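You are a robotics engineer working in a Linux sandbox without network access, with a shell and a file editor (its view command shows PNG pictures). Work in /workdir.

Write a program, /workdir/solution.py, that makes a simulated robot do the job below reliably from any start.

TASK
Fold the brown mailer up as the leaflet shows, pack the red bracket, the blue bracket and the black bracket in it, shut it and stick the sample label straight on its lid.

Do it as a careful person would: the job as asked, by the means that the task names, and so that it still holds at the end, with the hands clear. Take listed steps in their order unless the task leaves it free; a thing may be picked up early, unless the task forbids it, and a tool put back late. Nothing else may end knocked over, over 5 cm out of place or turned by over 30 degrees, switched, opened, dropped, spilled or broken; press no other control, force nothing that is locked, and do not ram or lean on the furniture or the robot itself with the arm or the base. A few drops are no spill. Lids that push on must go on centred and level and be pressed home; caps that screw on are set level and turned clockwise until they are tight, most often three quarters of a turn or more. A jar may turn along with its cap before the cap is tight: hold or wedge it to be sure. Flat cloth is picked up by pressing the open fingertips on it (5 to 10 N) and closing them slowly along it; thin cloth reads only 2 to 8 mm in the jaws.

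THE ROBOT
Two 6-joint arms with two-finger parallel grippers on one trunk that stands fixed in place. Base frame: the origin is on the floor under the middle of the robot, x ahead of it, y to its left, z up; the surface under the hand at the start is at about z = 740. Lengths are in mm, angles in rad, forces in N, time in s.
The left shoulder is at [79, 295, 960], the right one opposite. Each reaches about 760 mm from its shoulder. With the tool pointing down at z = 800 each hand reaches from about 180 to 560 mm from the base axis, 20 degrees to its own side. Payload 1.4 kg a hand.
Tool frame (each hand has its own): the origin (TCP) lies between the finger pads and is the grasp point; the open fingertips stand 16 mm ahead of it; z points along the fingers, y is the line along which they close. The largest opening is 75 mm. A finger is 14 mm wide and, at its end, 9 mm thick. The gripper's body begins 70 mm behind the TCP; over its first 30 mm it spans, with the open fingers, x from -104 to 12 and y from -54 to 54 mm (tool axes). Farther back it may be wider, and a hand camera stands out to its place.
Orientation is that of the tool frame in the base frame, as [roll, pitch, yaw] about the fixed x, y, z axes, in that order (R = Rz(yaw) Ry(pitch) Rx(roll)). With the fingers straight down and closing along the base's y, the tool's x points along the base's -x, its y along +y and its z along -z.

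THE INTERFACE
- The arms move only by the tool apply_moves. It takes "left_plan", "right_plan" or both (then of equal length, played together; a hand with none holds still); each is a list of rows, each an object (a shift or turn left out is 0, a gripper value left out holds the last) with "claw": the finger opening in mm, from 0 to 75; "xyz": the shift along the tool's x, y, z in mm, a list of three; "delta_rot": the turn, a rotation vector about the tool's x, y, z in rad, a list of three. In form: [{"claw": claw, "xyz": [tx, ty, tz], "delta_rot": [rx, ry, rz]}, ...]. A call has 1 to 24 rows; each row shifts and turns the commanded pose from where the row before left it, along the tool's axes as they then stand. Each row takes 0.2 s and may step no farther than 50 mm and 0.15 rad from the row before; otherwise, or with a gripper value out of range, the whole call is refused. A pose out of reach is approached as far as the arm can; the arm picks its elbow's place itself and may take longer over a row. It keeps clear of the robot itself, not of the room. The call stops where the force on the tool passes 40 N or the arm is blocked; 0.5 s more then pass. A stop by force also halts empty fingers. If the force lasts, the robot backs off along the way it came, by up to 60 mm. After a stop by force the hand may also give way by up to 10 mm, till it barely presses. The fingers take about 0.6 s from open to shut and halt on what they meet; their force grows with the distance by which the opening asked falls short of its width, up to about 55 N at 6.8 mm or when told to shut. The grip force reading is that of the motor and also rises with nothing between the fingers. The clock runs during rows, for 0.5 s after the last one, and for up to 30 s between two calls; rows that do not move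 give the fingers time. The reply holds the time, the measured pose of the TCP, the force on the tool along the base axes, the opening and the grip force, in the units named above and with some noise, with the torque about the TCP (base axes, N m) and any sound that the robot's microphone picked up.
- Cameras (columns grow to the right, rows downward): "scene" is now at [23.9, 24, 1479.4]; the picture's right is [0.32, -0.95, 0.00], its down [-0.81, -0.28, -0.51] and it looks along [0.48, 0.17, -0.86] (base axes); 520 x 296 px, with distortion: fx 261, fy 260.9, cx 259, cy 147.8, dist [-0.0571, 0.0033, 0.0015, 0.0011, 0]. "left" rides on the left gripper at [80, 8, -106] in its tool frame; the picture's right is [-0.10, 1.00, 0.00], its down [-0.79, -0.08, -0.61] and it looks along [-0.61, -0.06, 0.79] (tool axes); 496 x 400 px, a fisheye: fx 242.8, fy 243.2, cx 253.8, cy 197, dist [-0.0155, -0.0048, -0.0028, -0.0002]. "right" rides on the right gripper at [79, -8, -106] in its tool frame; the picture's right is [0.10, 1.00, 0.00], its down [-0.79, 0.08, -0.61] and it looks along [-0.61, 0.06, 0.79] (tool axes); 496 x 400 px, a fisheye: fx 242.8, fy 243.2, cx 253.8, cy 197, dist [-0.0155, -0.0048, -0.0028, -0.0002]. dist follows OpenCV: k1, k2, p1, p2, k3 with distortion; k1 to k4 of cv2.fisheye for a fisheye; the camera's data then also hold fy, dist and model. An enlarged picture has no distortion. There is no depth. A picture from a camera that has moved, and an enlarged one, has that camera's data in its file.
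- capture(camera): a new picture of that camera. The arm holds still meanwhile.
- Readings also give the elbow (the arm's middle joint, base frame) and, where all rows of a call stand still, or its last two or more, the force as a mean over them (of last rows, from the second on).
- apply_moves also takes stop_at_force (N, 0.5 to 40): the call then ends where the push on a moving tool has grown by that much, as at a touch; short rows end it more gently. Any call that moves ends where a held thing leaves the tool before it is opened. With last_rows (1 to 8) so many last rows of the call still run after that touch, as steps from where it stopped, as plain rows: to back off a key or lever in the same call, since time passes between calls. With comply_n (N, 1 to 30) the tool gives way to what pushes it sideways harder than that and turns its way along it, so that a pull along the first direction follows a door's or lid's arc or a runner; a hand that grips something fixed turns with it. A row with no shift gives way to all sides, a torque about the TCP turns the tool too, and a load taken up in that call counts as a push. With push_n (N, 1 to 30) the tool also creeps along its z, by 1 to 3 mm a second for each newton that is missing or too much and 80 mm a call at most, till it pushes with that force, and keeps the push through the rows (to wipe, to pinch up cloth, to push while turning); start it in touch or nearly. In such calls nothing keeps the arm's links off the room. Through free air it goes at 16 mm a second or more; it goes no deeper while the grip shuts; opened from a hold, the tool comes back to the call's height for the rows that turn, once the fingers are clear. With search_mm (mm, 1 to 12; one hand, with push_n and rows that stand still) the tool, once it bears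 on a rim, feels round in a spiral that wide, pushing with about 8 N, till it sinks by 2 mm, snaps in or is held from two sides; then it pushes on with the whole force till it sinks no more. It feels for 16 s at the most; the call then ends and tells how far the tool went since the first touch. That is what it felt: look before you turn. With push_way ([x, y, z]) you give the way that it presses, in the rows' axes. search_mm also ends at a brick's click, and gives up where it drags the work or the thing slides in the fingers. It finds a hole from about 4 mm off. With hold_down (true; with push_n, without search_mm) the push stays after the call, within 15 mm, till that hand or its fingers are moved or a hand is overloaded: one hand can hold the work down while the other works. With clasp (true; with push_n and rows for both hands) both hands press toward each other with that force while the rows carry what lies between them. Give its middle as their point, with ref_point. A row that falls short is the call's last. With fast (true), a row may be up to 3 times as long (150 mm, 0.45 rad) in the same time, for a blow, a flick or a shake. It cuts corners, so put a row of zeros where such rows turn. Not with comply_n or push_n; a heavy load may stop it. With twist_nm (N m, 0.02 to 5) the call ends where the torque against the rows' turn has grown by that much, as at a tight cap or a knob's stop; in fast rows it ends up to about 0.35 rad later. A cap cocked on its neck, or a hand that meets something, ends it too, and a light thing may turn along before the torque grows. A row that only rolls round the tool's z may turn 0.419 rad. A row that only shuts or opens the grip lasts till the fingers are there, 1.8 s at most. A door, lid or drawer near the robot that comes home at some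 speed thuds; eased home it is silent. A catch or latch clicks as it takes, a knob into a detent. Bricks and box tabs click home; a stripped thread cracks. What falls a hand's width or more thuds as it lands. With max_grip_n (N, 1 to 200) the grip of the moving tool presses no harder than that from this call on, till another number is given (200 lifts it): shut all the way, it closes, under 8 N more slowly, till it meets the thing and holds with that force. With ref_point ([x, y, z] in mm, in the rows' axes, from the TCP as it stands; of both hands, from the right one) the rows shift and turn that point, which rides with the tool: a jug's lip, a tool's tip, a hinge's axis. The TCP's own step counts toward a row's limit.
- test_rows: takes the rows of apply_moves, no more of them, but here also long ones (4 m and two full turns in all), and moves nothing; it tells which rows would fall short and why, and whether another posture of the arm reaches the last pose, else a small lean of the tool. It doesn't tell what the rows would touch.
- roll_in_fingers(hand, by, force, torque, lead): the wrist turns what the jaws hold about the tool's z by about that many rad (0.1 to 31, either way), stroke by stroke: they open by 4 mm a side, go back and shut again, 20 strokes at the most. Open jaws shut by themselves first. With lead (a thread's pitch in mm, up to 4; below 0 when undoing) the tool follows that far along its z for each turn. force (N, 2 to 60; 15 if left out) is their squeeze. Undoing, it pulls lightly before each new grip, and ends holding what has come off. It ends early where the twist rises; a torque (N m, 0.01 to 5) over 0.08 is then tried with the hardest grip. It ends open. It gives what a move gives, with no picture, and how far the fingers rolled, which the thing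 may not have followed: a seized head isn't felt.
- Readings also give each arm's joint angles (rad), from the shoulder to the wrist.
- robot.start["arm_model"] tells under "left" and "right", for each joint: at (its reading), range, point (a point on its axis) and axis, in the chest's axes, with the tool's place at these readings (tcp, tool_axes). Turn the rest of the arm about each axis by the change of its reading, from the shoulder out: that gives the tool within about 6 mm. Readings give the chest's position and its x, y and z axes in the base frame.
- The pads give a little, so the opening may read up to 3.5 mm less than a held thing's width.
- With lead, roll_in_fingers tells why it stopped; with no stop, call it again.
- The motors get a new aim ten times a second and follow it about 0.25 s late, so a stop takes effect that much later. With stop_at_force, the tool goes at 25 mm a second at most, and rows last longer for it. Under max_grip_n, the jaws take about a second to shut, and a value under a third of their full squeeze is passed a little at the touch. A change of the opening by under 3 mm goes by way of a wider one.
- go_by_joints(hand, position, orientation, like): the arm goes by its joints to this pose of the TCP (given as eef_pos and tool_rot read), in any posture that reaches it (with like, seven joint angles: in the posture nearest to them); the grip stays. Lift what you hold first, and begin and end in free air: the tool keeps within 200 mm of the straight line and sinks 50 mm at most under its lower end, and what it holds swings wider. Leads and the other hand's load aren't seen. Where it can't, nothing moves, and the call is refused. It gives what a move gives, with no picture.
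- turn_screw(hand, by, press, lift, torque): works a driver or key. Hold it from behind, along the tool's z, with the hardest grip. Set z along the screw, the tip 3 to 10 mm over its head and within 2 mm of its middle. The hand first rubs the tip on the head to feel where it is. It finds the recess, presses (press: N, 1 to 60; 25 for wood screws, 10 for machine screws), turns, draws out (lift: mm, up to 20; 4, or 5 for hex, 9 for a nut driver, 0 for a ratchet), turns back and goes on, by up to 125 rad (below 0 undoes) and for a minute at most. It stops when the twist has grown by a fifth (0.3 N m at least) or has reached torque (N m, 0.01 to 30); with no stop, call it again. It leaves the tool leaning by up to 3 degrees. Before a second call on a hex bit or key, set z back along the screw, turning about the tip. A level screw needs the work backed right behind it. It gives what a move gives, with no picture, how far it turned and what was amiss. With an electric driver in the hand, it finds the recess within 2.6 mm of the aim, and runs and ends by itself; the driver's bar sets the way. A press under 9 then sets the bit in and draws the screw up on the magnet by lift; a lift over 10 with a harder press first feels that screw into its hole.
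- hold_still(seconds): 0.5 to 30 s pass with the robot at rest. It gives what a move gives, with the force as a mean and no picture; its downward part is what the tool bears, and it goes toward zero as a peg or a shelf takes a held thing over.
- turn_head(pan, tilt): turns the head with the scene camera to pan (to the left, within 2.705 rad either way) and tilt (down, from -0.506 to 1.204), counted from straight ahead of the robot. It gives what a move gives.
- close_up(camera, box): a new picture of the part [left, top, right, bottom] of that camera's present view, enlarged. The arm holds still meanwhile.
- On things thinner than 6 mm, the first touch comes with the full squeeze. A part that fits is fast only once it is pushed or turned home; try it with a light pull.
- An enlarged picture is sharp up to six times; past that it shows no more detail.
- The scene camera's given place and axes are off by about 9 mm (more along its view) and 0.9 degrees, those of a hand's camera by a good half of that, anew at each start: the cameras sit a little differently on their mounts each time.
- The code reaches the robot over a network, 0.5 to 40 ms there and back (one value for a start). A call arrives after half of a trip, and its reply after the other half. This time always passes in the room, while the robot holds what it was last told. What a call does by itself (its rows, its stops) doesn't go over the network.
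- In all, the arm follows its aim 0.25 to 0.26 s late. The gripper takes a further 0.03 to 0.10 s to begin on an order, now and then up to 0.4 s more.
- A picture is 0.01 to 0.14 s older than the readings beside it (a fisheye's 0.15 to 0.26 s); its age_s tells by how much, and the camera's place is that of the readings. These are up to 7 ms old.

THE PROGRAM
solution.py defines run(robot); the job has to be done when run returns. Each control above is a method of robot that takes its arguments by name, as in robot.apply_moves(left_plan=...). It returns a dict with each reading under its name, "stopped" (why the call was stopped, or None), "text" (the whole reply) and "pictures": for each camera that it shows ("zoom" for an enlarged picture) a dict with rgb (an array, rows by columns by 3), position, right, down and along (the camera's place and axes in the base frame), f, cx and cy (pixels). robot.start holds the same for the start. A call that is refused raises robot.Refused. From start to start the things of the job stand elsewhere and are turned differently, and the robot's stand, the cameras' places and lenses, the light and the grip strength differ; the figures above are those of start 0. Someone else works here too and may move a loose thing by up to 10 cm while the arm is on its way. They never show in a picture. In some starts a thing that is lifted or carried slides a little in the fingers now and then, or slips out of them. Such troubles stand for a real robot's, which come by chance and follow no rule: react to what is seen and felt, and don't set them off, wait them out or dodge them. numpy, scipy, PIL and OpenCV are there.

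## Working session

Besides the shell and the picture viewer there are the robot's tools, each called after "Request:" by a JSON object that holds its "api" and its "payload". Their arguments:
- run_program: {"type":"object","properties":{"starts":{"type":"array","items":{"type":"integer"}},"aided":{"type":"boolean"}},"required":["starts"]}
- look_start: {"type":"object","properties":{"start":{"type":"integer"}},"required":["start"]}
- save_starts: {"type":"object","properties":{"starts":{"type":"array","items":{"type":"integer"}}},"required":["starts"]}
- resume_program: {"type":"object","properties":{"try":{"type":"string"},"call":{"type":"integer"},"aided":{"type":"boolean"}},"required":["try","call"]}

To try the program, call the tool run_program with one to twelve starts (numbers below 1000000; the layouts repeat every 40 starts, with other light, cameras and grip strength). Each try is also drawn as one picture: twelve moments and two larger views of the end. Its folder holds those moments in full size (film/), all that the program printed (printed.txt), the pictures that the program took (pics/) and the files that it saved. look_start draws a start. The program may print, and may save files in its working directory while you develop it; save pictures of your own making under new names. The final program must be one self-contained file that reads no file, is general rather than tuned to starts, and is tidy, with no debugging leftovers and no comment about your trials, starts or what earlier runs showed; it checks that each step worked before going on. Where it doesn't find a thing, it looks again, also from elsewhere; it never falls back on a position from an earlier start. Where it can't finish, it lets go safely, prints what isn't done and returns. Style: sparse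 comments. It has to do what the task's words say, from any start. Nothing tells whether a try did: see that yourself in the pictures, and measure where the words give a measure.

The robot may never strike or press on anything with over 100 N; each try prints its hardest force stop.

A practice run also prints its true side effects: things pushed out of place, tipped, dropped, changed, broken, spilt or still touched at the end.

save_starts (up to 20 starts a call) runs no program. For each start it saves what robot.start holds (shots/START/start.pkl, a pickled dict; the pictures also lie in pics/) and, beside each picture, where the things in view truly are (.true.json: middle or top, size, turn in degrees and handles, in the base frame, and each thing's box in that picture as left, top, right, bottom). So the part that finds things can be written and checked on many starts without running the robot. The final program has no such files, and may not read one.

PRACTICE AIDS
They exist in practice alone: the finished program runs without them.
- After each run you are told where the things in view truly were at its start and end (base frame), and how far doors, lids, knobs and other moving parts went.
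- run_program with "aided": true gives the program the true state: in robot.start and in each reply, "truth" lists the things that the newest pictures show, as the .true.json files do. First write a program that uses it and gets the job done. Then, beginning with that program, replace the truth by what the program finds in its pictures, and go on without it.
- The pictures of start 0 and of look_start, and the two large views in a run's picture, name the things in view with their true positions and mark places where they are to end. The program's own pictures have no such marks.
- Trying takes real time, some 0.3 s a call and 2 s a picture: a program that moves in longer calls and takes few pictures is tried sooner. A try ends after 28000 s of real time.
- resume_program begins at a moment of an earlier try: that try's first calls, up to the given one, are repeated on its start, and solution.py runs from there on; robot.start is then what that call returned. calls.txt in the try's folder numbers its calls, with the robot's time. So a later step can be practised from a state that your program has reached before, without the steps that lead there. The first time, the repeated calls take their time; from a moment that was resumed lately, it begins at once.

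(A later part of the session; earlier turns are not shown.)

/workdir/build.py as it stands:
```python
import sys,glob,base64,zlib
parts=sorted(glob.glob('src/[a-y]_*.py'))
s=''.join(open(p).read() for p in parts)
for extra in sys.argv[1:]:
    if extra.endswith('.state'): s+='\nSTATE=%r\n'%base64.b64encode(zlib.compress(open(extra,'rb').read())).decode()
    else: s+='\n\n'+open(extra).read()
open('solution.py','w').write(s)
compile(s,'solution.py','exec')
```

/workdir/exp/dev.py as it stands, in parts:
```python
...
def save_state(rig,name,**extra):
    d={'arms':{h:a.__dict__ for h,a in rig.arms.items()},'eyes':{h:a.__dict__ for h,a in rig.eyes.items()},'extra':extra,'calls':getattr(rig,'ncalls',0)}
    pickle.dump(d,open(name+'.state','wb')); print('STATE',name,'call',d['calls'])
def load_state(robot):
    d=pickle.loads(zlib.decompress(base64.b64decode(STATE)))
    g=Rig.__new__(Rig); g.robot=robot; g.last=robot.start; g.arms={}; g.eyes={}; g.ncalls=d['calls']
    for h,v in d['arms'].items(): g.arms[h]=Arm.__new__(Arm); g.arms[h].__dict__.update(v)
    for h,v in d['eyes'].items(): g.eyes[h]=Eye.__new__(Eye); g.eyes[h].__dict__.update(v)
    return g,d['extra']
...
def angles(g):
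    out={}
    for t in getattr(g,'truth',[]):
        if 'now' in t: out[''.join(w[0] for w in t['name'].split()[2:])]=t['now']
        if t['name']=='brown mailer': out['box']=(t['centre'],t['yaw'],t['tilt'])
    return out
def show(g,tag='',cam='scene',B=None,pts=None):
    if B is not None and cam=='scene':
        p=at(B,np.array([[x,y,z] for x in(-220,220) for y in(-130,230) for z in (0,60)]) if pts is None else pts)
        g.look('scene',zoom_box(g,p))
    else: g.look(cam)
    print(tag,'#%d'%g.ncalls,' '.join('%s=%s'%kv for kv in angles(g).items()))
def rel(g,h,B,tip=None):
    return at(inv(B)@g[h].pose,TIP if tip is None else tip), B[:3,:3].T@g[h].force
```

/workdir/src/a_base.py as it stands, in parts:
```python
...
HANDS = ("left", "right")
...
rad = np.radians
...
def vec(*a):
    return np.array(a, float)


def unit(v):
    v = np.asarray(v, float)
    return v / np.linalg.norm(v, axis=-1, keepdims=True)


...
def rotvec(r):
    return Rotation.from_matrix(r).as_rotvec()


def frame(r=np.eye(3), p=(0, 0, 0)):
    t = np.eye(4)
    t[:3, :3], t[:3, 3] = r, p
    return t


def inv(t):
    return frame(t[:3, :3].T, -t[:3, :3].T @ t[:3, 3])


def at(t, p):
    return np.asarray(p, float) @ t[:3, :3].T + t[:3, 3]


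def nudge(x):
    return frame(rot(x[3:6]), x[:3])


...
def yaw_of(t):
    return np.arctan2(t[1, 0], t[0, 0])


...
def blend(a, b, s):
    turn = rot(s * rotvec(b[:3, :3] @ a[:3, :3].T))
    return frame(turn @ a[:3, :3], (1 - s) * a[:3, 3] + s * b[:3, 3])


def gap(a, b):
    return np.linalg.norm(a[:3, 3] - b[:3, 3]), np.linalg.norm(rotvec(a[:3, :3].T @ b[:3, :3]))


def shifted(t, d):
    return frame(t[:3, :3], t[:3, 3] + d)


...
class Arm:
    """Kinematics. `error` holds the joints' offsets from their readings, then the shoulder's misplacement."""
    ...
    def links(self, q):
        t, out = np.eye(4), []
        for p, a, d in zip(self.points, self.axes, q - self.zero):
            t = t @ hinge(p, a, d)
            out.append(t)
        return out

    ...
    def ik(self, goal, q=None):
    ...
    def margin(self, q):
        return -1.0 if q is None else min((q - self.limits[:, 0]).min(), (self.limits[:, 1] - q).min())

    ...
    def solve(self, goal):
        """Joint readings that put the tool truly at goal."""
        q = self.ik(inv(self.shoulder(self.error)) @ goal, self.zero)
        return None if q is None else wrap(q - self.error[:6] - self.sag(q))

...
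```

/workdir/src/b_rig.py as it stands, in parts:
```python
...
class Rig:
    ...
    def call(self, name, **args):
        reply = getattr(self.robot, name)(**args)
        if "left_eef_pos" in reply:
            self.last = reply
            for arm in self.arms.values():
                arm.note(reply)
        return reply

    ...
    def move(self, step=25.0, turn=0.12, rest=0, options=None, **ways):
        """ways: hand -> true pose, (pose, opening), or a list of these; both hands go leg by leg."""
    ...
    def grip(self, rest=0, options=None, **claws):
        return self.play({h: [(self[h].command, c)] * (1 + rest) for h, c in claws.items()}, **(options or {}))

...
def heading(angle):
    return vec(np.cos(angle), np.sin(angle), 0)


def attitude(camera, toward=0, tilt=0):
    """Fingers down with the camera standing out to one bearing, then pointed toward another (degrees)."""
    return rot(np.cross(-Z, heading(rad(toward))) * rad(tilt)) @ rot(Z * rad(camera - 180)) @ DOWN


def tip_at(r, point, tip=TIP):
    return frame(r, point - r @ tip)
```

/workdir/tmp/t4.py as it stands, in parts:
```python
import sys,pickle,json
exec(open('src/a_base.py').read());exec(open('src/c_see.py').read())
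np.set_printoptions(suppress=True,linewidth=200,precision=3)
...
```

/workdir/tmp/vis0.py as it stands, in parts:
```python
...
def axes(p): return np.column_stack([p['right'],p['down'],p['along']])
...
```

Request:
{"api": "resume_program", "payload": {"try": "008_start6", "call": 60}}

```text
start 6: the program ran to its end; ended at 63 s after 4 calls; force stops 0; side effects: none; picture: runs/013_start6/film.png
truly, at the start (base frame, mm): brown mailer middle [451.0, 53.0, 741.0], turned -86.0 degrees; red bracket middle [473.0, -246.0, 758.0], turned -1.0 degrees; brown mailer inside top [455.0, 53.0, 743.0], turned -86.0 degrees; blue bracket middle [364.0, -201.0, 758.0], turned 106.0 degrees; black bracket middle [401.0, -269.0, 758.0], turned -48.0 degrees; sample label middle [614.0, -165.0, 815.0], turned -74.0 degrees; brown mailer front wall middle [367.0, 46.0, 741.0], turned to 0.0 degrees (shut 90.0, open 0.0); brown mailer right front ear middle [376.0, -68.0, 741.0], turned to -0.0 degrees (shut 90.0, open 0.0); brown mailer right inner wall middle [466.0, -134.0, 741.0], turned to 0.0 degrees (shut 90.0, open 0.0); brown mailer left front ear middle [359.0, 161.0, 741.0], turned to -0.0 degrees (shut 90.0, open 0.0); pallet bracket middle [420.0, -373.0, 762.0], turned -93.0 degrees; brown mailer right wall top middle [463.0, -102.0, 741.0], turned to 0.0 degrees (shut 90.0, open 0.0); brown mailer right outer wall middle [461.0, -70.0, 741.0], turned to -0.0 degrees (shut 90.0, open 0.0); pallet bracket middle [420.0, -427.0, 762.0], turned -90.0 degrees; brown mailer left outer wall middle [442.0, 175.0, 741.0], turned to -0.0 degrees (shut 90.0, open 0.0); pallet bracket middle [520.0, -373.0, 762.0], turned -88.0 degrees
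truly, at the end (base frame, mm): brown mailer middle [451.0, 53.0, 741.0], turned -86.0 degrees; red bracket middle [473.0, -246.0, 758.0], turned -1.0 degrees; brown mailer inside top [455.0, 53.0, 743.0], turned -86.0 degrees; blue bracket middle [364.0, -201.0, 758.0], turned 106.0 degrees; black bracket middle [401.0, -269.0, 758.0], turned -48.0 degrees; sample label middle [614.0, -165.0, 815.0], turned -74.0 degrees; pallet bracket middle [420.0, -373.0, 762.0], turned -93.0 degrees; pallet bracket middle [420.0, -427.0, 762.0], turned -90.0 degrees; pallet bracket middle [420.0, -481.0, 762.0], turned -87.0 degrees; shallow bracket tray middle [470.0, -427.0, 747.0], turned -90.0 degrees; brown mailer left inner wall middle [437.0, 239.0, 741.0], turned to 0.0 degrees (shut 90.0, open 0.0); brown mailer left front ear middle [359.0, 161.0, 741.0], turned to -0.0 degrees (shut 90.0, open 0.0); pallet bracket middle [520.0, -373.0, 762.0], turned -88.0 degrees; brown mailer left wall top middle [440.0, 207.0, 741.0], turned to 0.0 degrees (shut 90.0, open 0.0); pallet bracket middle [520.0, -427.0, 762.0], turned -92.0 degrees; pallet bracket middle [520.0, -481.0, 762.0], turned -89.0 degrees
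truly, parts that move: brown mailer front wall turns from 90 (shut) to 0 (open) degrees: 0 at the start, 0 to 0 on the way, 0 at the end; brown mailer right front ear turns from 90 (shut) to 0 (open) degrees: -0 at the start, -0 to -0 on the way, -0 at the end; brown mailer right inner wall turns from 90 (shut) to 0 (open) degrees: 0 at the start, 0 to 0 on the way, 0 at the end; brown mailer left front ear turns from 90 (shut) to 0 (open) degrees: -0 at the start, -0 to -0 on the way, -0 at the end; brown mailer right wall top turns from 90 (shut) to 0 (open) degrees: 0 at the start, 0 to 0 on the way, 0 at the end; brown mailer right outer wall turns from 90 (shut) to 0 (open) degrees: -0 at the start, -0 to -0 on the way, -0 at the end; brown mailer left outer wall turns from 90 (shut) to 0 (open) degrees: -0 at the start, -0 to -0 on the way, -0 at the end; brown mailer left inner wall turns from 90 (shut) to 0 (open) degrees: 0 at the start, 0 to 0 on the way, 0 at the end
left hand would fall short: row 2 (row 2: the arm would meet the other arm; short by 145.0 mm and 0.0 rad; another posture of the arm reaches the last pose)
{'stopped': None, 'left hand would fall short': 'row 2 (row 2: the arm would meet the other arm; short by 145.0 mm and 0.0 rad; another posture of the arm reaches the last pose)', 'pictures': {}}
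left hand would fall short: row 2 (row 2: the arm would meet the other arm; short by 178.0 mm and 0.0 rad; another posture of the arm reaches the last pose)
{'stopped': None, 'left hand would fall short': 'row 2 (row 2: the arm would meet the other arm; short by 178.0 mm and 0.0 rad; another posture of the arm reaches the last pose)', 'pictures': {}}
left hand would fall short: row 2 (row 2: joint 6 at its end (1 is at the shoulder); short by 146.0 mm and 0.0 rad; no clear posture reaches the last pose from here)
{'stopped': None, 'left hand would fall short': 'row 2 (row 2: joint 6 at its end (1 is at the shoulder); short by 146.0 mm and 0.0 rad; no clear posture reaches the last pose from here)', 'pictures': {}}
dict_keys(['stopped', 'text', 'clock', 'left_eef_pos', 'left_tool_rot', 'left_wrist_force', 'left_ft_torque', 'left_width', 'left_grip_force', 'left_joint angles', 'left_elbow', 'right_eef_pos', 'right_tool_rot', 'right_wrist_force', 'right_ft_torque', 'right_width', 'right_grip_force', 'right_joint angles', 'right_elbow', 'chest position', 'chest axes', 'head pan, tilt', 'pictures', 'arm_model'])
```

```bash
cd /workdir && cat > exp/e8.py <<'E'
import re,time
def rows_to(here,poses):
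    out=[]
    for p in poses:
        s=inv(here)@p; out.append({'xyz':s[:3,3].tolist(),'delta_rot':rotvec(s[:3,:3]).tolist()}); here=p
    return out
def run(robot):
    g,e=load_state(robot)
    L,R=g['left'],g['right']
    rng=np.random.default_rng(0)
    for a in (L,R): a.error[:]=0
    out=[]; t0=time.time()
    for claw in (0,75):
      g.grip(left=claw,right=claw)
      n=0
      while n<(700 if claw==0 else 200):
        c=vec(rng.uniform(300,470),rng.uniform(-80,140),rng.uniform(780,830))
        def att(side):
            b=np.degrees(np.arctan2(c[1]-side*300,c[0]-60))
            return attitude(b+180+rng.uniform(-105,105),(-90*side+rng.uniform(-110,110)),rng.uniform(0,50))
        Rl,Rr=att(1),att(-1)
        d=heading(rad(90+rng.uniform(-70,70)))+Z*rng.uniform(-.2,.3); d=unit(d)
        pr=frame(Rr,c); a=frame(Rl,c+d*300); b=frame(Rl,c-d*40)
        if min(L.margin(L.ik(p,L.zero)) for p in (a,b,blend(a,b,.5)))<0.05 or R.margin(R.ik(pr,R.zero))<0.05: continue
        n+=1
        try: r=robot.test_rows(left_plan=rows_to(L.command,[a,b]),right_plan=rows_to(R.command,[pr,pr]))
        except robot.Refused as ex: out.append((claw,a,b,pr,'REF '+str(ex))); continue
        out.append((claw,a,b,pr,r['text']))
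    pickle.dump((out,L.__dict__,R.__dict__),open('guard.pkl','wb')); print(time.time()-t0)
E
python3 build.py exp/dev.py runs/008_start6/cal.state exp/e8.py
```

```text
(no output)
```

Request:
{"api": "resume_program", "payload": {"try": "008_start6", "call": 60}}

```text
start 6: the program ran to its end; ended at 143 s after 902 calls; force stops 0; side effects: none; picture: runs/014_start6/film.png
truly, at the start (base frame, mm): brown mailer middle [451.0, 53.0, 741.0], turned -86.0 degrees; red bracket middle [473.0, -246.0, 758.0], turned -1.0 degrees; brown mailer inside top [455.0, 53.0, 743.0], turned -86.0 degrees; blue bracket middle [364.0, -201.0, 758.0], turned 106.0 degrees; black bracket middle [401.0, -269.0, 758.0], turned -48.0 degrees; sample label middle [614.0, -165.0, 815.0], turned -74.0 degrees; brown mailer front wall middle [367.0, 46.0, 741.0], turned to 0.0 degrees (shut 90.0, open 0.0); brown mailer right front ear middle [376.0, -68.0, 741.0], turned to -0.0 degrees (shut 90.0, open 0.0); brown mailer right inner wall middle [466.0, -134.0, 741.0], turned to 0.0 degrees (shut 90.0, open 0.0); brown mailer left front ear middle [359.0, 161.0, 741.0], turned to -0.0 degrees (shut 90.0, open 0.0); pallet bracket middle [420.0, -373.0, 762.0], turned -93.0 degrees; brown mailer right wall top middle [463.0, -102.0, 741.0], turned to 0.0 degrees (shut 90.0, open 0.0); brown mailer right outer wall middle [461.0, -70.0, 741.0], turned to -0.0 degrees (shut 90.0, open 0.0); pallet bracket middle [420.0, -427.0, 762.0], turned -90.0 degrees; brown mailer left outer wall middle [442.0, 175.0, 741.0], turned to -0.0 degrees (shut 90.0, open 0.0); pallet bracket middle [520.0, -373.0, 762.0], turned -88.0 degrees
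truly, at the end (base frame, mm): brown mailer middle [451.0, 53.0, 741.0], turned -86.0 degrees; red bracket middle [473.0, -246.0, 758.0], turned -1.0 degrees; brown mailer inside top [455.0, 53.0, 743.0], turned -86.0 degrees; blue bracket middle [364.0, -201.0, 758.0], turned 106.0 degrees; black bracket middle [401.0, -269.0, 758.0], turned -48.0 degrees; sample label middle [614.0, -165.0, 815.0], turned -74.0 degrees; pallet bracket middle [420.0, -373.0, 762.0], turned -93.0 degrees; pallet bracket middle [420.0, -427.0, 762.0], turned -90.0 degrees; pallet bracket middle [420.0, -481.0, 762.0], turned -87.0 degrees; shallow bracket tray middle [470.0, -427.0, 747.0], turned -90.0 degrees; brown mailer left inner wall middle [437.0, 239.0, 741.0], turned to 0.0 degrees (shut 90.0, open 0.0); brown mailer left front ear middle [359.0, 161.0, 741.0], turned to -0.0 degrees (shut 90.0, open 0.0); pallet bracket middle [520.0, -373.0, 762.0], turned -88.0 degrees; brown mailer left wall top middle [440.0, 207.0, 741.0], turned to 0.0 degrees (shut 90.0, open 0.0); pallet bracket middle [520.0, -427.0, 762.0], turned -92.0 degrees; pallet bracket middle [520.0, -481.0, 762.0], turned -89.0 degrees
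truly, parts that move: brown mailer front wall turns from 90 (shut) to 0 (open) degrees: 0 at the start, 0 to 0 on the way, 0 at the end; brown mailer right front ear turns from 90 (shut) to 0 (open) degrees: -0 at the start, -0 to -0 on the way, -0 at the end; brown mailer right inner wall turns from 90 (shut) to 0 (open) degrees: 0 at the start, 0 to 0 on the way, 0 at the end; brown mailer left front ear turns from 90 (shut) to 0 (open) degrees: -0 at the start, -0 to -0 on the way, -0 at the end; brown mailer right wall top turns from 90 (shut) to 0 (open) degrees: 0 at the start, 0 to 0 on the way, 0 at the end; brown mailer right outer wall turns from 90 (shut) to 0 (open) degrees: -0 at the start, -0 to -0 on the way, -0 at the end; brown mailer left outer wall turns from 90 (shut) to 0 (open) degrees: -0 at the start, -0 to -0 on the way, -0 at the end; brown mailer left inner wall turns from 90 (shut) to 0 (open) degrees: 0 at the start, 0 to 0 on the way, 0 at the end
468.7205901145935
```

```bash
cd /workdir && cat > tmp/guard.py <<'E'
import pickle,re,sys,collections
exec(open('src/a_base.py').read())
out,Ld,Rd=pickle.load(open('runs/014_start6/guard.pkl','rb'))
L=Arm.__new__(Arm);L.__dict__.update(Ld);R=Arm.__new__(Arm);R.__dict__.update(Rd)
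print(collections.Counter(re.sub(r'[\d.]+ mm and [\d.]+ rad','',o[4]) for o in out).most_common(12))
D=[]
for claw,a,b,pr,t in out:
    m=re.match(r'left hand would fall short: row 2 \(row 2: the arm would meet the other arm; short by ([\d.]+) mm and ([\d.]+) rad',t)
    if m and 'right hand' not in t and float(m[2])<0.02:
        p=blend(b,a,float(m[1])/340)
        ql,qr=L.ik(p,L.zero),R.ik(pr,R.zero)
        D.append((claw,p,pr,ql,qr,float(m[1])))
print(len(D)); print(np.percentile([np.linalg.norm(d[1][:3,3]-d[2][:3,3]) for d in D],[0,5,10,25,50,75,100]))
print(sorted(set(round(d[5]) for d in D))[:60])
pickle.dump(D,open('tmp/guardD.pkl','wb'))
E
python3 tmp/guard.py
```

```text
[('left hand would fall short: row 2 (row 2: the arm would meet the other arm; short by ; another posture of the arm reaches the last pose)', 578), ("left hand would fall short: row 1, 2 (row 1: the arm would meet the robot's body; short by ; another posture of the arm reaches the last pose)", 235), ('every row is in reach', 47), ("left hand would fall short: row 2 (row 2: the arm would meet the robot's body; short by ; another posture of the arm reaches the last pose)", 6), ("left hand would fall short: row 2 (row 2: the arm would meet the other arm; short by ; another posture of the arm reaches the last pose)\nright hand would fall short: row 1, 2 (row 1: the arm would meet the robot's body; short by ; another posture of the arm reaches the last pose)", 2), ('left hand would fall short: row 1, 2 (row 1: the arm would meet the other arm; short by ; another posture of the arm reaches the last pose)\nright hand would fall short: row 1, 2 (row 1: the arm would meet the other arm; short by ; another posture of the arm reaches the last pose)', 2), ("left hand would fall short: row 1 (row 1: the arm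 would meet the robot's body; short by ; another posture of the arm reaches the last pose)", 2), ('left hand would fall short: row 2 (row 2: the arm would meet the other arm; short by ; no clear posture reaches the last pose from here; it does with the tool turned by [0.14, 0.209, 0.0] rad about the base axes)', 1), ("left hand would fall short: row 1 (row 1: the arm would meet the robot's body; short by ; another posture of the arm reaches the last pose)\nright hand would fall short: row 1, 2 (row 1: the arm would meet the other arm; short by ; another posture of the arm reaches the last pose)", 1), ('left hand would fall short: row 2 (row 2: the arm would meet the other arm; short by ; no clear posture reaches the last pose from here; it does with the tool turned by [0.14, 0.209, -0.07] rad about the base axes)', 1), ('left hand would fall short: row 2 (row 2: the arm would meet the other arm; short by ; no clear posture reaches the last pose from here; it does with the tool turned by [-0.175, 0.14, -0.14] rad about the base axes)', 1), ("left hand would fall short: row 2 (row 2: the arm would meet the robot's body; short by ; no clear posture reaches the last pose from here; it does with the tool turned by [-0.14, 0.14, -0.175] rad about the base axes)", 1)]
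591
[3.55271368e-15 9.50000000e+00 1.90000000e+01 5.50000000e+01
 1.01000000e+02 1.53500000e+02 2.91000000e+02]
[3, 6, 8, 9, 11, 12, 14, 15, 17, 19, 20, 21, 23, 25, 26, 28, 31, 32, 33, 35, 36, 37, 38, 39, 40, 41, 42, 43, 44, 45, 46, 47, 48, 49, 50, 51, 52, 53, 55, 56, 58, 59, 60, 61, 64, 65, 66, 67, 68, 69, 70, 71, 72, 73, 74, 75, 76, 77, 79, 80]
```

```bash
cd /workdir && cat > tmp/guard2.py <<'E'
import pickle,re,sys,collections
exec(open('src/a_base.py').read())
np.set_printoptions(suppress=True,precision=2,linewidth=200)
out,Ld,Rd=pickle.load(open('runs/014_start6/guard.pkl','rb'))
L=Arm.__new__(Arm);L.__dict__.update(Ld);R=Arm.__new__(Arm);R.__dict__.update(Rd)
k=0
bad=[];good=[]
for claw,a,b,pr,t in out:
    q=L.ik(a,L.zero)
    m=re.match(r"left hand would fall short: row 1.*row 1: the arm would meet the robot's body; short by ([\d.]+) mm and ([\d.]+) rad",t)
    if m:
        bad.append(np.r_[a[:3,3],q])
        k+=1
        if k<16: print(a[:3,3],q,m[1],m[2],np.array(gap(L.command,a)))
    else: good.append(np.r_[a[:3,3],q])
print(np.percentile(bad,[0,10,50,90,100],axis=0)); print(np.percentile(good,[0,10,50,90,100],axis=0))
print([i for i,o in enumerate(out) if 'body' in o[4]][:80])
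E
python3 tmp/guard2.py
```

```text
[151.62 122.15 843.12] [ 1.86  0.01  2.77  0.28  2.36 -0.69] 61.0 0.471 [322.13   2.56]
[ 75.75 191.19 882.58] [ 1.66 -0.44  2.56  1.02  1.62 -0.38] 78.0 0.541 [293.89   2.03]
[230.89 237.16 763.34] [ 0.58  0.06  2.81  0.12  1.58 -1.13] 10.0 0.052 [283.87   1.72]
[200.7  237.48 746.48] [-0.32  0.43  2.81 -0.02  0.76 -0.62] 74.0 0.209 [304.02   0.86]
[ 69.24 280.09 830.84] [-1.56 -0.35  2.91  0.99  1.4  -0.46] 152.0 0.663 [284.62   1.22]
[142.08 193.02 727.18] [ 0.47  0.43  2.74  0.08  1.08 -0.53] 101.0 0.297 [358.3    1.09]
[151.38 202.99 836.64] [-0.2   0.15  2.71  0.67  0.89  0.23] 95.0 0.332 [269.24   0.95]
[103.07 255.62 863.35] [-0.39 -0.51  2.78  1.1   1.15 -0.28] 110.0 0.227 [250.78   0.51]
[ 51.02 160.43 817.09] [ 1.58 -0.22  2.7   0.63  1.72  0.85] 217.0 0.454 [360.1    0.75]
[156.17 271.03 853.75] [-0.46 -0.64  2.81  1.16  0.92 -1.98] 51.0 0.367 [218.14   1.58]
[ 90.07 273.78 844.45] [ 0.16 -0.49  2.79  1.04  1.59  0.6 ] 122.0 0.227 [263.66   0.49]
[194.17 235.63 760.63] [ 0.82 -0.    2.93  0.19  1.63 -1.59] 66.0 0.541 [294.26   2.4 ]
[168.78 151.63 870.88] [ 1.66 -0.29  2.74  0.51  2.4   0.02] 133.0 0.82 [278.72   1.72]
[257.67 340.85 773.85] [-0.52  0.13  2.7   0.22  0.96 -1.13] 39.0 0.14 [239.32   0.88]
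[ 30.36  78.09 761.01] [ 1.58  0.32  2.46  0.32  1.25 -0.62] 212.0 1.03 [453.17   2.22]
[[ 23.58  39.75 724.55  -1.56  -1.45   2.13  -0.77   0.71  -2.  ]
 [ 66.2  112.1  758.25  -0.42  -0.76   2.52   0.05   0.98  -1.17]
 [141.78 209.   824.3    0.59  -0.15   2.75   0.63   1.51  -0.1 ]
 [216.63 318.16 877.88   1.66   0.3    2.93   1.1    2.04   1.02]
 [302.6  400.19 914.05   2.65   0.86   3.     1.44   2.4    1.85]]
[[115.4   57.6  724.58  -0.84  -0.96   0.37  -0.76   0.7   -2.01]
 [236.77 184.71 758.    -0.37  -0.08   1.02   0.04   0.98  -1.69]
 [402.99 277.97 824.01  -0.02   0.54   1.9    0.72   1.43  -0.57]
 [581.79 386.14 882.5    0.33   1.02   2.54   1.18   1.66   0.69]
 [697.39 436.11 914.67   1.53   1.41   2.96   1.48   2.28   1.62]]
[0, 5, 6, 11, 12, 15, 28, 29, 30, 31, 34, 38, 43, 44, 45, 48, 52, 53, 57, 58, 67, 71, 73, 75, 78, 85, 86, 87, 92, 94, 95, 101, 103, 105, 108, 113, 114, 117, 125, 128, 132, 139, 148, 151, 153, 154, 157, 159, 160, 170, 173, 175, 177, 179, 180, 181, 182, 186, 187, 188, 189, 193, 194, 195, 197, 200, 203, 208, 222, 225, 228, 229, 232, 234, 236, 240, 243, 245, 247, 252]
```

```bash
cd /workdir && cat > tmp/guard3.py <<'E'
import pickle,re,sys
exec(open('src/a_base.py').read())
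np.set_printoptions(suppress=True,precision=1,linewidth=200)
out,Ld,Rd=pickle.load(open('runs/014_start6/guard.pkl','rb'))
L=Arm.__new__(Arm);L.__dict__.update(Ld);R=Arm.__new__(Arm);R.__dict__.update(Rd)
S=[]
def frames(A,p):
    q=A.ik(p,A.zero); l=A.links(q); return p,np.array([at(k,c) for k,c in zip(l,A.points)])
for claw,a,b,pr,t in out:
    if claw: continue
    m=re.match(r'left hand would fall short: row 2 \(row 2: the arm would meet the other arm; short by ([\d.]+) mm and ([\d.]+) rad',t)
    fr=frames(R,pr)
    if m and 'right hand' not in t and float(m[2])<0.02:
        s=float(m[1])
        S.append((frames(L,blend(b,a,(s-0.7)/340)),fr,1))
        for e in (25,60):
            if s+e<340: S.append((frames(L,blend(b,a,(s+e)/340)),fr,0))
    elif t.startswith('every'):
        for s in (0,30,60,90): S.append((frames(L,blend(b,a,s/340)),fr,0))
TL=np.array([s[0][0] for s in S]);PL=np.array([s[0][1] for s in S]);TR=np.array([s[1][0] for s in S]);PR=np.array([s[1][1] for s in S]);on=np.array([s[2] for s in S])>0
print(len(S),on.sum(), at(inv(TL[0]),PL[0]))
x0=np.array([[0,0,5,15],[-12,0,-20,25],[-40,0,-45,30],[-12,0,-50,30],[-20,30,-90,38],[-75,30,-90,38],[-45,0,-130,50],[75,0,-110,38],[30,0,-112,25],[-44,0,-180,48],[75,20,-120,25]],float)
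arm0=np.array([45,45,45,45.])
def spheres(T,P,x,sgn):
    t=x[:-4].reshape(-1,4); m=np.abs(x0[:,1])>0
    t=np.r_[t*[1,sgn,1,1],t[m]*[1,-sgn,1,1]]
    c=np.einsum('nij,kj->nki',T[:,:3,:3],t[:,:3])+T[:,None,:3,3]
    fore=np.stack([P[:,4],(P[:,3]+P[:,4])/2,P[:,3]]+[P[:,3]+(P[:,2]-P[:,3])*s for s in (.15,.3,.45,.6)],1)
    return np.concatenate([c,fore],1),np.r_[t[:,3],x[-4:],[x[-1]]*3]
def dist(x):
    a,ra=spheres(TL,PL,x,1); b,rb=spheres(TR,PR,x,-1)
    d=np.sqrt(np.maximum((a**2).sum(-1)[:,:,None]+(b**2).sum(-1)[:,None]-2*a@b.transpose(0,2,1),0))-ra[:,None]-rb
    return d.reshape(len(d),-1).min(1)
X0=np.r_[x0.ravel(),arm0]
def res(x):
    d=dist(x); return np.r_[np.where(on,d,np.minimum(d,0)),(x-X0)/12]
f=least_squares(res,X0,loss='soft_l1',f_scale=3,max_nfev=40)
print(f.x[:-4].reshape(-1,4),f.x[-4:]); d=dist(f.x); print(np.percentile(d[on],[0,2,10,25,50,75,90,98,100]))
np.save('tmp/guardx.npy',f.x)
E
time python3 tmp/guard3.py
```

```text
1490 454 [[ 206.8  -97.4 -365.2]
 [ 185.   -60.6 -380.8]
 [  38.3  150.  -442.5]
 [ -16.6   25.6 -230.1]
 [ -70.9   28.8 -166.3]
 [ -44.    -0.  -131. ]]
[[  -9.3   18.2   -5.   -48.6]
 [ -21.9   -7.8  -53.4  -58.7]
 [ -76.3  -39.9    7.3    9.5]
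 [  15.7   44.   -13.2  -15.1]
 [  24.2  143.3  -59.4  -94.8]
 [-174.8  124.4 -116.4  -70.3]
 [ -69.    25.5 -136.5  -26.4]
 [ 196.6  -55.9 -127.9 -129.9]
 [  30.8   57.5 -101.1 -101.7]
 [ -49.3    7.  -193.2   65.6]
 [  90.    -0.  -116.1    6.4]] [52.6 62.1 43.  29.6]
[-31.1 -15.3  -9.3  -4.8  -0.    8.1  17.   31.5  56. ]
real	0m39.220s
user	0m36.047s
sys	0m6.188s
```

```bash
cd /workdir && python3 - <<'E'
s=open('tmp/guard3.py').read()
s=s.replace("[[0,0,5,15],[-12,0,-20,25],[-40,0,-45,30],[-12,0,-50,30],[-20,30,-90,38],[-75,30,-90,38],[-45,0,-130,50],[75,0,-110,38],[30,0,-112,25],[-44,0,-180,48],[75,20,-120,25]]","[[-44,0,-60,30],[-20,30,-90,30],[-75,30,-90,30],[-45,0,-110,45],[75,0,-110,30],[30,0,-112,20],[-44,0,-170,45]]")
s=s.replace("max_nfev=40)","max_nfev=60,bounds=(np.r_[np.tile([-150,-80,-250,3],len(x0)),[3]*4],np.r_[np.tile([150,80,30,90],len(x0)),[90]*4]))")
s+="""
i=np.argsort(-np.abs(d*on))[:12]
for k in i: print(d[k],np.linalg.norm(TL[k,:3,3]-TR[k,:3,3]),at(inv(TR[k]),TL[k,:3,3]),TR[k,:3,:3].T@TL[k,:3,2]*10)
"""
open('tmp/guard3.py','w').write(s)
E
time python3 tmp/guard3.py
```

```text
1490 454 [[ 206.8  -97.4 -365.2]
 [ 185.   -60.6 -380.8]
 [  38.3  150.  -442.5]
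 [ -16.6   25.6 -230.1]
 [ -70.9   28.8 -166.3]
 [ -44.    -0.  -131. ]]
[[ -13.1    3.9  -55.2   18.3]
 [ -23.5   61.1 -101.9    5.4]
 [ -91.3   40.2  -87.3    8.4]
 [  28.8  -43.   -77.2    4.4]
 [  95.9   13.8 -122.8    8.9]
 [  16.   -23.  -108.2    5.7]
 [ -46.3    2.1 -166.7   51.1]] [52.  45.  65.8 25.3]
[-26.1 -13.9  -6.2  -3.    0.2   4.7  10.   16.8  26.3]
26.32021831280864 229.29999999999998 [-84.6 208.2 -45.4] [-3.1 -0.   9.5]
-26.053498589787694 131.30000000000004 [-95.6 -64.6  62.6] [1.3 1.6 9.8]
-22.526863797756505 78.30000000000001 [-30.3 -71.5  10.3] [2.3 1.1 9.7]
21.597871794412278 241.30000000000004 [-142.8 -183.2  -65.3] [-1.4  0.7  9.9]
21.469498778409253 202.3 [-187.7   75.4   -4.3] [-2.  -5.8  7.9]
-21.172296209622303 169.30000000000004 [  -8.  -162.8  -45.8] [ 1.2 -4.7  8.7]
20.864173959318755 226.30000000000004 [-190.9 -104.8  -61.7] [ 4.4 -7.9  4.3]
20.823909417589995 217.3 [-173.5 -129.9  -15.2] [ 3.  -1.5  9.4]
20.4127177848136 247.30000000000004 [-119.5 -204.9  -69.8] [ 6.7 -5.5  4.9]
19.38344777701071 221.29999999999998 [-142.1  162.6  -48.2] [ 0.4 -0.2 10. ]
-18.21109093690734 27.299999999999958 [-26.5   6.5   1.3] [4.4 4.8 7.6]
17.86849122121722 225.30000000000007 [-132.3 -177.8  -40.3] [ 5.7 -4.8  6.7]
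real	0m34.528s
user	0m33.457s
sys	0m5.699s
```

```bash
cd /workdir && cat > tmp/guard4.py <<'E'
src=open('tmp/guard3.py').read().split('x0=np.array')[0]
exec(src)
# link frames: add J4 and J5 link spheres by local frames
def lf(A,p):
    q=A.ik(p,A.zero); l=A.links(q)
    p3,p4,p2=at(l[3],A.points[3]),at(l[4],A.points[4]),at(l[2],A.points[2])
    a3=l[3][:3,:3]@A.axes[3]; a4=l[4][:3,:3]@A.axes[4]; z=p[:3,2]
    F5=frame(np.c_[a4,np.cross(z,a4),z],at(p,(-44,0,-166)))
    F4=frame(np.c_[a4,a3,np.cross(a4,a3)],p3)
    d=unit(p3-p2); F3=frame(np.c_[d,a3,np.cross(d,a3)],p3)
    return [p,F5,F4,F3]
FL=np.array([lf(L,t) for t in TL]);FR=np.array([lf(R,t) for t in TR])
init=[(0,[-44,0,-75,30]),(0,[-10,0,-50,15]),(0,[-70,0,-50,15])]+[(0,[x,y,z,22]) for x in(-92,-45,0) for y in(-42,42) for z in(-85,-110)]+[(0,[-44,0,-125,42]),(0,[85,0,-112,25]),(0,[85,18,-125,20]),(0,[85,-18,-125,20]),(0,[45,0,-112,15])]
init+=[(1,[0,0,0,42]),(1,[-25,0,0,35]),(1,[25,0,0,35]),(2,[0,0,0,42]),(2,[0,25,0,35]),(2,[0,-25,0,35])]
init.append((2,list(at(inv(FL[0,2]),PL[0,4]))+[40]))
init+=[(3,[-s,0,0,35]) for s in (50,100,150)]
li=np.array([i for i,_ in init]); x0=np.array([v for _,v in init],float); x=x0.copy()
rng=np.random.default_rng(0)
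grp=np.cumsum(on)%5; test=grp==0 if len(sys.argv)>1 else np.zeros(len(on),bool)
RL,OL,RR,OR=FL[:,li,:3,:3],FL[:,li,:3,3],FR[:,li,:3,:3],FR[:,li,:3,3]
m=v=0
for it in range(700):
    T=max(0.7,6*(1-it/500))
    a=np.einsum('nkij,kj->nki',RL,x[:,:3])+OL; b=np.einsum('nkij,kj->nki',RR,x[:,:3])+OR
    n=np.sqrt(np.maximum((a**2).sum(-1)[:,:,None]+(b**2).sum(-1)[:,None]-2*a@b.transpose(0,2,1),1e-3))
    D=n-x[:,3,None]-x[:,3]; d=D.min((1,2))
    w=np.exp(-(D-d[:,None,None])/T); w/=w.sum((1,2),keepdims=True)
    e=np.clip(np.where(on,d,np.minimum(d,0)),-4,4)*~test
    W=w*e[:,None,None]; Wn=W/n
    ga=a*Wn.sum(2)[...,None]-Wn@b; gb=b*Wn.sum(1)[...,None]-Wn.transpose(0,2,1)@a
    g=np.c_[np.einsum('nkij,nki->kj',RL,ga)+np.einsum('nkij,nki->kj',RR,gb),-W.sum((0,1))-W.sum((0,2))]+(x-x0)*0.06
    m=.9*m+.1*g; v=.99*v+.01*g*g
    x-=0.5*(1-it/750)*m/(np.sqrt(v/(1-.99**(it+1)))+1); x[:,3]=np.maximum(x[:,3],2)
print(np.c_[li,x]); print(np.percentile(d[on&~test],[0,2,10,25,50,75,90,98,100]))
if test.any(): print(np.percentile(d[on&test],[0,2,10,25,50,75,90,98,100]))
np.save('tmp/guardx.npy',np.c_[li,x])
E
time python3 tmp/guard4.py t
```

```text
1490 454 [[ 206.8  -97.4 -365.2]
 [ 185.   -60.6 -380.8]
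 [  38.3  150.  -442.5]
 [ -16.6   25.6 -230.1]
 [ -70.9   28.8 -166.3]
 [ -44.    -0.  -131. ]]Traceback (most recent call last):
  File "/workdir/tmp/guard4.py", line 24, in <module>
    a=np.einsum('nkij,kj->nki',RL,x[:,:3])+OL; b=np.einsum('nkij,kj->nki',RR,x[:,:3])+OR
      ~~~~~~~~~~~~~~~~~~~~~~~~~~~~~~~~~~~~^~~
ValueError: operands could not be broadcast together with shapes (1490,30,3) (30,1490,3) 

real	0m20.084s
user	0m19.988s
sys	0m0.201s
```

```bash
cd /workdir && sed -i 's/^RL,OL,RR,OR=.*/RL,OL,RR,OR=FL[:,li][...,:3,:3],FL[:,li][...,:3,3],FR[:,li][...,:3,:3],FR[:,li][...,:3,3]/' tmp/guard4.py && time python3 tmp/guard4.py t | tail -34
```

```text
 [ -70.9   28.8 -166.3]
 [ -44.    -0.  -131. ]]
[[   0.   -35.9   -7.7  -85.8   12.7]
 [   0.   -10.4   -4.3  -61.9   16.2]
 [   0.   -66.1   10.9  -50.9    7.5]
 [   0.  -108.1  -31.   -93.6    6.9]
 [   0.   -94.4  -53.6 -117.8    2. ]
 [   0.   -87.8   51.4  -93.8    5.3]
 [   0.   -79.5   38.  -123.8    8.1]
 [   0.   -42.2  -28.7  -88.6    5. ]
 [   0.   -24.7  -35.9 -121.8    4. ]
 [   0.   -37.6   41.3  -86.1    6.6]
 [   0.   -36.1   37.7 -105.4    7.5]
 [   0.    -7.9  -30.4  -86.1    7.5]
 [   0.   -11.7  -58.6 -106.2    6.4]
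 [   0.    -3.    25.4  -89.4    6.8]
 [   0.     4.4   43.3 -114.5    4. ]
 [   0.   -37.    -2.6 -135.4   20.9]
 [   0.    76.8   -0.9 -109.4    5. ]
 [   0.    69.2    5.  -128.7    2. ]
 [   0.   102.3   -4.8 -133.6    3.8]
 [   0.    34.1   -9.9 -111.4    2.1]
 [   1.    -0.3   13.4    1.6   28.9]
 [   1.   -68.1    9.4    1.    27.1]
 [   1.    20.6   -2.7   -0.7   28.1]
 [   2.   -77.    11.3   -5.2   21.5]
 [   2.    -2.7   34.7   10.5   27.2]
 [   2.    -6.2  -28.6  -26.9   36.7]
 [   2.    61.3    3.2  -71.7   47.1]
 [   3.   -47.8    6.1    4.1   27.1]
 [   3.  -102.4    5.7    3.6   27.6]
 [   3.  -149.4    5.2    5.1   27.6]]
[-26.3 -13.6  -3.8  -1.6   0.1   2.    4.5  10.5  22.2]
[-28.3 -18.4  -9.1  -2.3   0.5   3.1   6.6  19.6  25.2]
real	1m58.209s
user	1m53.555s
sys	0m4.196s
```

```bash
cd /workdir
python3 - <<'E'
import numpy as np
x=np.load('/workdir/tmp/guardx.npy').round(1)
open('/workdir/exp/guard.py','w').write('''GUARD=np.array(%s)
def guard_spheres(A,p):
    q=A.solve(p); l=A.links(q); p=l[-1]@A.tool
    p3,p2=at(l[3],A.points[3]),at(l[2],A.points[2])
    a3=l[3][:3,:3]@A.axes[3]; a4=l[4][:3,:3]@A.axes[4]; z=p[:3,2]; d=unit(p3-p2)
    F=[p,frame(np.c_[a4,np.cross(z,a4),z],at(p,(-44,0,-166))),frame(np.c_[a4,a3,np.cross(a4,a3)],p3),frame(np.c_[d,a3,np.cross(d,a3)],p3)]
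    return np.array([at(F[int(s[0])],s[1:4]) for s in GUARD])
def clear(g,l,r):
    a,b=guard_spheres(g['left'],l),guard_spheres(g['right'],r)
    return (np.linalg.norm(a[:,None]-b,axis=-1)-GUARD[:,4,None]-GUARD[:,4]).min()
'''%x.tolist())
E
cat > exp/off.py <<'E'
# offline: exec(open('exp/off.py').read()); g,e=offline('runs/008_start6/cal.state')
import glob,base64,zlib,types
for _p in sorted(glob.glob('/workdir/src/[a-y]_*.py'))+['/workdir/exp/dev.py','/workdir/exp/guard.py']: exec(open(_p).read())
def offline(path):
    global STATE
    STATE=base64.b64encode(zlib.compress(open(path,'rb').read()))
    return load_state(types.SimpleNamespace(start={}))
E
python3 - <<'E'
exec(open('/workdir/exp/off.py').read())
g,e=offline('/workdir/runs/008_start6/cal.state');B=e['box'];yb=np.degrees(yaw_of(B))
Rr=attitude(235,55,25); pr=at(B,(55,10,3))
print(clear(g,tip_at(attitude(yb+180),at(B,(-68,-134,125))),tip_at(Rr,pr)))
Rr=attitude(240,75,35); pr=at(B,(65,10,3))
for t in (0,15):
  for z in (0,60,120): print(t,z,clear(g,tip_at(attitude(yb+180,yb,t),at(B,(-70,-124,z))),tip_at(Rr,pr)))
E
```

```text
1.4744258746410814
0 0 19.98585123153939
0 60 22.477323898509024
0 120 42.11858879200044
15 0 52.17380273843302
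15 60 72.68155598427134
15 120 88.7350013381665
```

```bash
cd /workdir && cat > exp/e7.py <<'E'
def run(robot):
    g,e=load_state(robot); B=e['box']; yb=np.degrees(yaw_of(B))
    g.grip(left=0,right=0)
    Rr=attitude(240,75,35); pr=at(B,(65,10,3))
    g.move(right=[tip_at(Rr,pr+Z*120),tip_at(Rr,pr+Z*10)]); g.move(step=5,right=tip_at(Rr,pr-Z*2),rest=1)
    print('hold',*rel(g,'right',B))
    Rl=attitude(yb+180,yb,10)   # camera to box -x
    def P(phi,over,lift=0): 
        L=57.7-over
        return tip_at(Rl,at(B,(-65,-56.6-L*np.cos(rad(phi))-9,L*np.sin(rad(phi))+lift)))
    g.move(left=[shifted(P(0,-10),Z*120),P(0,-10,10)]); g.move(step=4,left=P(0,-10,-2),rest=1)
    print('down',*rel(g,'left',B))
    g.move(step=3,left=P(0,6,-2),rest=1); print('edge',*rel(g,'left',B)); show(g,B=B)
    for phi in (10,20,35,50):
        g.move(step=3,left=P(phi,6,-2),rest=1); print(phi,*rel(g,'left',B)); show(g,B=B)
    g.move(step=5,left=P(50,-30,-2)); g.move(left=P(0,-20,60),rest=2); show(g,'free',B=B)
    g.call('hold_still',seconds=10); show(g,'later',B=B)
    save_state(g,'a',box=B)
E
python3 - <<'E'
s=open('/workdir/exp/dev.py').read()
s=s.replace("for kv in angles(g).items()))","for kv in angles(g).items() if kv[0]=='box' or abs(kv[1])>0.5))")
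open('/workdir/exp/dev.py','w').write(s)
E
python3 build.py exp/dev.py runs/008_start6/cal.state exp/e7.py
```

```text
(no output)
```

Request:
{"api": "resume_program", "payload": {"try": "008_start6", "call": 60, "aided": true}}

```text
start 6: the program ran to its end; ended at 97 s after 20 calls; force stops 0; side effects: sample box is still touched; picture: runs/015_start6/film.png
truly, at the start (base frame, mm): brown mailer middle [451.0, 53.0, 741.0], turned -86.0 degrees; red bracket middle [473.0, -246.0, 758.0], turned -1.0 degrees; brown mailer inside top [455.0, 53.0, 743.0], turned -86.0 degrees; blue bracket middle [364.0, -201.0, 758.0], turned 106.0 degrees; black bracket middle [401.0, -269.0, 758.0], turned -48.0 degrees; sample label middle [614.0, -165.0, 815.0], turned -74.0 degrees; brown mailer front wall middle [367.0, 46.0, 741.0], turned to 0.0 degrees (shut 90.0, open 0.0); brown mailer right front ear middle [376.0, -68.0, 741.0], turned to -0.0 degrees (shut 90.0, open 0.0); brown mailer right inner wall middle [466.0, -134.0, 741.0], turned to 0.0 degrees (shut 90.0, open 0.0); brown mailer left front ear middle [359.0, 161.0, 741.0], turned to -0.0 degrees (shut 90.0, open 0.0); pallet bracket middle [420.0, -373.0, 762.0], turned -93.0 degrees; brown mailer right wall top middle [463.0, -102.0, 741.0], turned to 0.0 degrees (shut 90.0, open 0.0); brown mailer right outer wall middle [461.0, -70.0, 741.0], turned to -0.0 degrees (shut 90.0, open 0.0); pallet bracket middle [420.0, -427.0, 762.0], turned -90.0 degrees; brown mailer left outer wall middle [442.0, 175.0, 741.0], turned to -0.0 degrees (shut 90.0, open 0.0); pallet bracket middle [520.0, -373.0, 762.0], turned -88.0 degrees
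truly, at the end (base frame, mm): brown mailer middle [452.0, 53.0, 741.0], turned -86.0 degrees; red bracket middle [473.0, -246.0, 758.0], turned -1.0 degrees; brown mailer inside top [456.0, 53.0, 743.0], turned -86.0 degrees; blue bracket middle [364.0, -201.0, 758.0], turned 106.0 degrees; black bracket middle [401.0, -269.0, 758.0], turned -48.0 degrees; sample label middle [614.0, -165.0, 815.0], turned -74.0 degrees; brown mailer right outer wall middle [461.0, -69.0, 741.0], turned to 0.0 degrees (shut 90.0, open 0.0); brown mailer right wall top middle [463.0, -101.0, 741.0], turned to -0.0 degrees (shut 90.0, open 0.0); brown mailer right back ear middle [544.0, -55.0, 741.0], turned to 0.0 degrees (shut 90.0, open 0.0); brown mailer left front ear middle [359.0, 161.0, 742.0], turned to 0.0 degrees (shut 90.0, open 0.0); brown mailer right front ear middle [376.0, -68.0, 741.0], turned to 0.0 degrees (shut 90.0, open 0.0); brown mailer back wall middle [537.0, 59.0, 741.0], turned to 0.0 degrees (shut 90.0, open 0.0); brown mailer front wall middle [367.0, 47.0, 741.0], turned to 0.0 degrees (shut 90.0, open 0.0); brown mailer right inner wall middle [466.0, -133.0, 742.0], turned to -0.0 degrees (shut 90.0, open 0.0); brown mailer right lid wing middle [629.0, -37.0, 741.0], turned to 0.0 degrees (shut 90.0, open 0.0); brown mailer left outer wall middle [443.0, 175.0, 742.0], turned to 0.0 degrees (shut 90.0, open 0.0)
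truly, parts that move: brown mailer front wall turns from 90 (shut) to 0 (open) degrees: 0 at the start, 0 to 0 on the way, 0 at the end; brown mailer right front ear turns from 90 (shut) to 0 (open) degrees: -0 at the start, -0 to -0 on the way, 0 at the end; brown mailer right inner wall turns from 90 (shut) to 0 (open) degrees: 0 at the start, 0 to 0 on the way, -0 at the end; brown mailer left front ear turns from 90 (shut) to 0 (open) degrees: -0 at the start, -0 to -0 on the way, 0 at the end; brown mailer right wall top turns from 90 (shut) to 0 (open) degrees: 0 at the start, 0 to 0 on the way, -0 at the end; brown mailer right outer wall turns from 90 (shut) to 0 (open) degrees: -0 at the start, -0 to -0 on the way, 0 at the end; brown mailer left outer wall turns from 90 (shut) to 0 (open) degrees: -0 at the start, -0 to -0 on the way, 0 at the end; brown mailer left inner wall turns from 90 (shut) to 0 (open) degrees: 0 at the start, 0 to 0 on the way, 0 at the end
hold [64.21 11.59  7.05] [ 1.94 -2.15  2.2 ]
down [ -65.06 -131.68    0.97] [-1.17 -0.91  1.6 ]
edge [ -66.88 -129.44    1.1 ] [-0.51 -4.07  4.2 ]
 #67 box=([452.0, 53.0, 741.0], -86.0, 0)
10 [ -66.18 -123.28    3.38] [-0.02 -0.3  -1.2 ]
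 #69 box=([452.0, 53.0, 741.0], -86.0, 0)
20 [ -63.47 -116.42   13.83] [ 4.76  5.85 -3.3 ]
 #71 box=([452.0, 53.0, 741.0], -86.0, 0)
35 [ -65.22 -110.8    24.11] [-0.1   0.01 -1.7 ]
 #73 box=([452.0, 53.0, 741.0], -86.0, 0)
50 [ -63.47 -100.55   34.35] [ 0.69 -0.15 -1.2 ]
 #75 box=([452.0, 53.0, 741.0], -86.0, 0)
free #78 box=([452.0, 53.0, 741.0], -86.0, 0)
later #80 box=([452.0, 53.0, 741.0], -86.0, 0)
STATE a call 80
```

```bash
cd /workdir && cat > exp/e9.py <<'E'
def run(robot):
    g,e=load_state(robot); B=e['box']
    g.grip(left=0,right=0)
    rng=np.random.default_rng(1); log=[]
    for base in range(4):
        c={h:frame(attitude(180+g[h].side*rng.uniform(-70,0),-g[h].side*60,rng.uniform(0,30)),(rng.uniform(330,480),g[h].side*rng.uniform(130,250),880)) for h in HANDS}
        g.move(**c)
        for k in range(20):
            sc=rng.choice([2,6,20]); step=rng.choice([3,25])
            c2={h:c[h]@nudge(np.r_[rng.normal(0,sc,3),rng.normal(0,sc/400,3)]) for h in HANDS}
            prev={h:(g[h].q.copy(),g[h].command.copy()) for h in HANDS}
            g.move(step=step,rest=k%2*2,**c2)
            r=g.last
            for h in HANDS: log.append(dict(h=h,q0=prev[h][0],c0=prev[h][1],q=g[h].q.copy(),c=g[h].command.copy(),read=g[h].read,f=g[h].force,t=np.array(r[h+'_ft_torque']),step=step,rest=k%2))
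    pickle.dump(log,open('log.pkl','wb'))
E
python3 build.py exp/dev.py runs/008_start6/cal.state exp/e9.py
```

```text
(no output)
```

Request:
{"api": "resume_program", "payload": {"try": "008_start6", "call": 60}}

```text
start 6: the program ran to its end; ended at 230 s after 85 calls; force stops 0; side effects: none; picture: runs/016_start6/film.png
truly, at the start (base frame, mm): brown mailer middle [451.0, 53.0, 741.0], turned -86.0 degrees; red bracket middle [473.0, -246.0, 758.0], turned -1.0 degrees; brown mailer inside top [455.0, 53.0, 743.0], turned -86.0 degrees; blue bracket middle [364.0, -201.0, 758.0], turned 106.0 degrees; black bracket middle [401.0, -269.0, 758.0], turned -48.0 degrees; sample label middle [614.0, -165.0, 815.0], turned -74.0 degrees; brown mailer front wall middle [367.0, 46.0, 741.0], turned to 0.0 degrees (shut 90.0, open 0.0); brown mailer right front ear middle [376.0, -68.0, 741.0], turned to -0.0 degrees (shut 90.0, open 0.0); brown mailer right inner wall middle [466.0, -134.0, 741.0], turned to 0.0 degrees (shut 90.0, open 0.0); brown mailer left front ear middle [359.0, 161.0, 741.0], turned to -0.0 degrees (shut 90.0, open 0.0); pallet bracket middle [420.0, -373.0, 762.0], turned -93.0 degrees; brown mailer right wall top middle [463.0, -102.0, 741.0], turned to 0.0 degrees (shut 90.0, open 0.0); brown mailer right outer wall middle [461.0, -70.0, 741.0], turned to -0.0 degrees (shut 90.0, open 0.0); pallet bracket middle [420.0, -427.0, 762.0], turned -90.0 degrees; brown mailer left outer wall middle [442.0, 175.0, 741.0], turned to -0.0 degrees (shut 90.0, open 0.0); pallet bracket middle [520.0, -373.0, 762.0], turned -88.0 degrees
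truly, at the end (base frame, mm): brown mailer middle [451.0, 53.0, 741.0], turned -86.0 degrees; red bracket middle [473.0, -246.0, 758.0], turned -1.0 degrees; brown mailer inside top [455.0, 53.0, 743.0], turned -86.0 degrees; blue bracket middle [364.0, -201.0, 758.0], turned 106.0 degrees; black bracket middle [401.0, -269.0, 758.0], turned -48.0 degrees; sample label middle [614.0, -165.0, 815.0], turned -74.0 degrees; brown mailer right inner wall middle [466.0, -134.0, 741.0], turned to 0.0 degrees (shut 90.0, open 0.0); brown mailer left front ear middle [359.0, 161.0, 741.0], turned to -0.0 degrees (shut 90.0, open 0.0); brown mailer right wall top middle [463.0, -102.0, 741.0], turned to 0.0 degrees (shut 90.0, open 0.0); brown mailer right front ear middle [376.0, -68.0, 741.0], turned to -0.0 degrees (shut 90.0, open 0.0); brown mailer left outer wall middle [442.0, 175.0, 741.0], turned to -0.0 degrees (shut 90.0, open 0.0); brown mailer right outer wall middle [461.0, -70.0, 741.0], turned to -0.0 degrees (shut 90.0, open 0.0); brown mailer left wall top middle [440.0, 207.0, 741.0], turned to 0.0 degrees (shut 90.0, open 0.0); brown mailer front wall middle [367.0, 46.0, 741.0], turned to 0.0 degrees (shut 90.0, open 0.0); brown mailer left inner wall middle [437.0, 239.0, 741.0], turned to 0.0 degrees (shut 90.0, open 0.0); brown mailer left back ear middle [527.0, 173.0, 741.0], turned to 0.0 degrees (shut 90.0, open 0.0)
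truly, parts that move: brown mailer front wall turns from 90 (shut) to 0 (open) degrees: 0 at the start, 0 to 0 on the way, 0 at the end; brown mailer right front ear turns from 90 (shut) to 0 (open) degrees: -0 at the start, -0 to -0 on the way, -0 at the end; brown mailer right inner wall turns from 90 (shut) to 0 (open) degrees: 0 at the start, 0 to 0 on the way, 0 at the end; brown mailer left front ear turns from 90 (shut) to 0 (open) degrees: -0 at the start, -0 to -0 on the way, -0 at the end; brown mailer right wall top turns from 90 (shut) to 0 (open) degrees: 0 at the start, 0 to 0 on the way, 0 at the end; brown mailer right outer wall turns from 90 (shut) to 0 (open) degrees: -0 at the start, -0 to -0 on the way, -0 at the end; brown mailer left outer wall turns from 90 (shut) to 0 (open) degrees: -0 at the start, -0 to -0 on the way, -0 at the end; brown mailer left inner wall turns from 90 (shut) to 0 (open) degrees: 0 at the start, 0 to 0 on the way, 0 at the end
```

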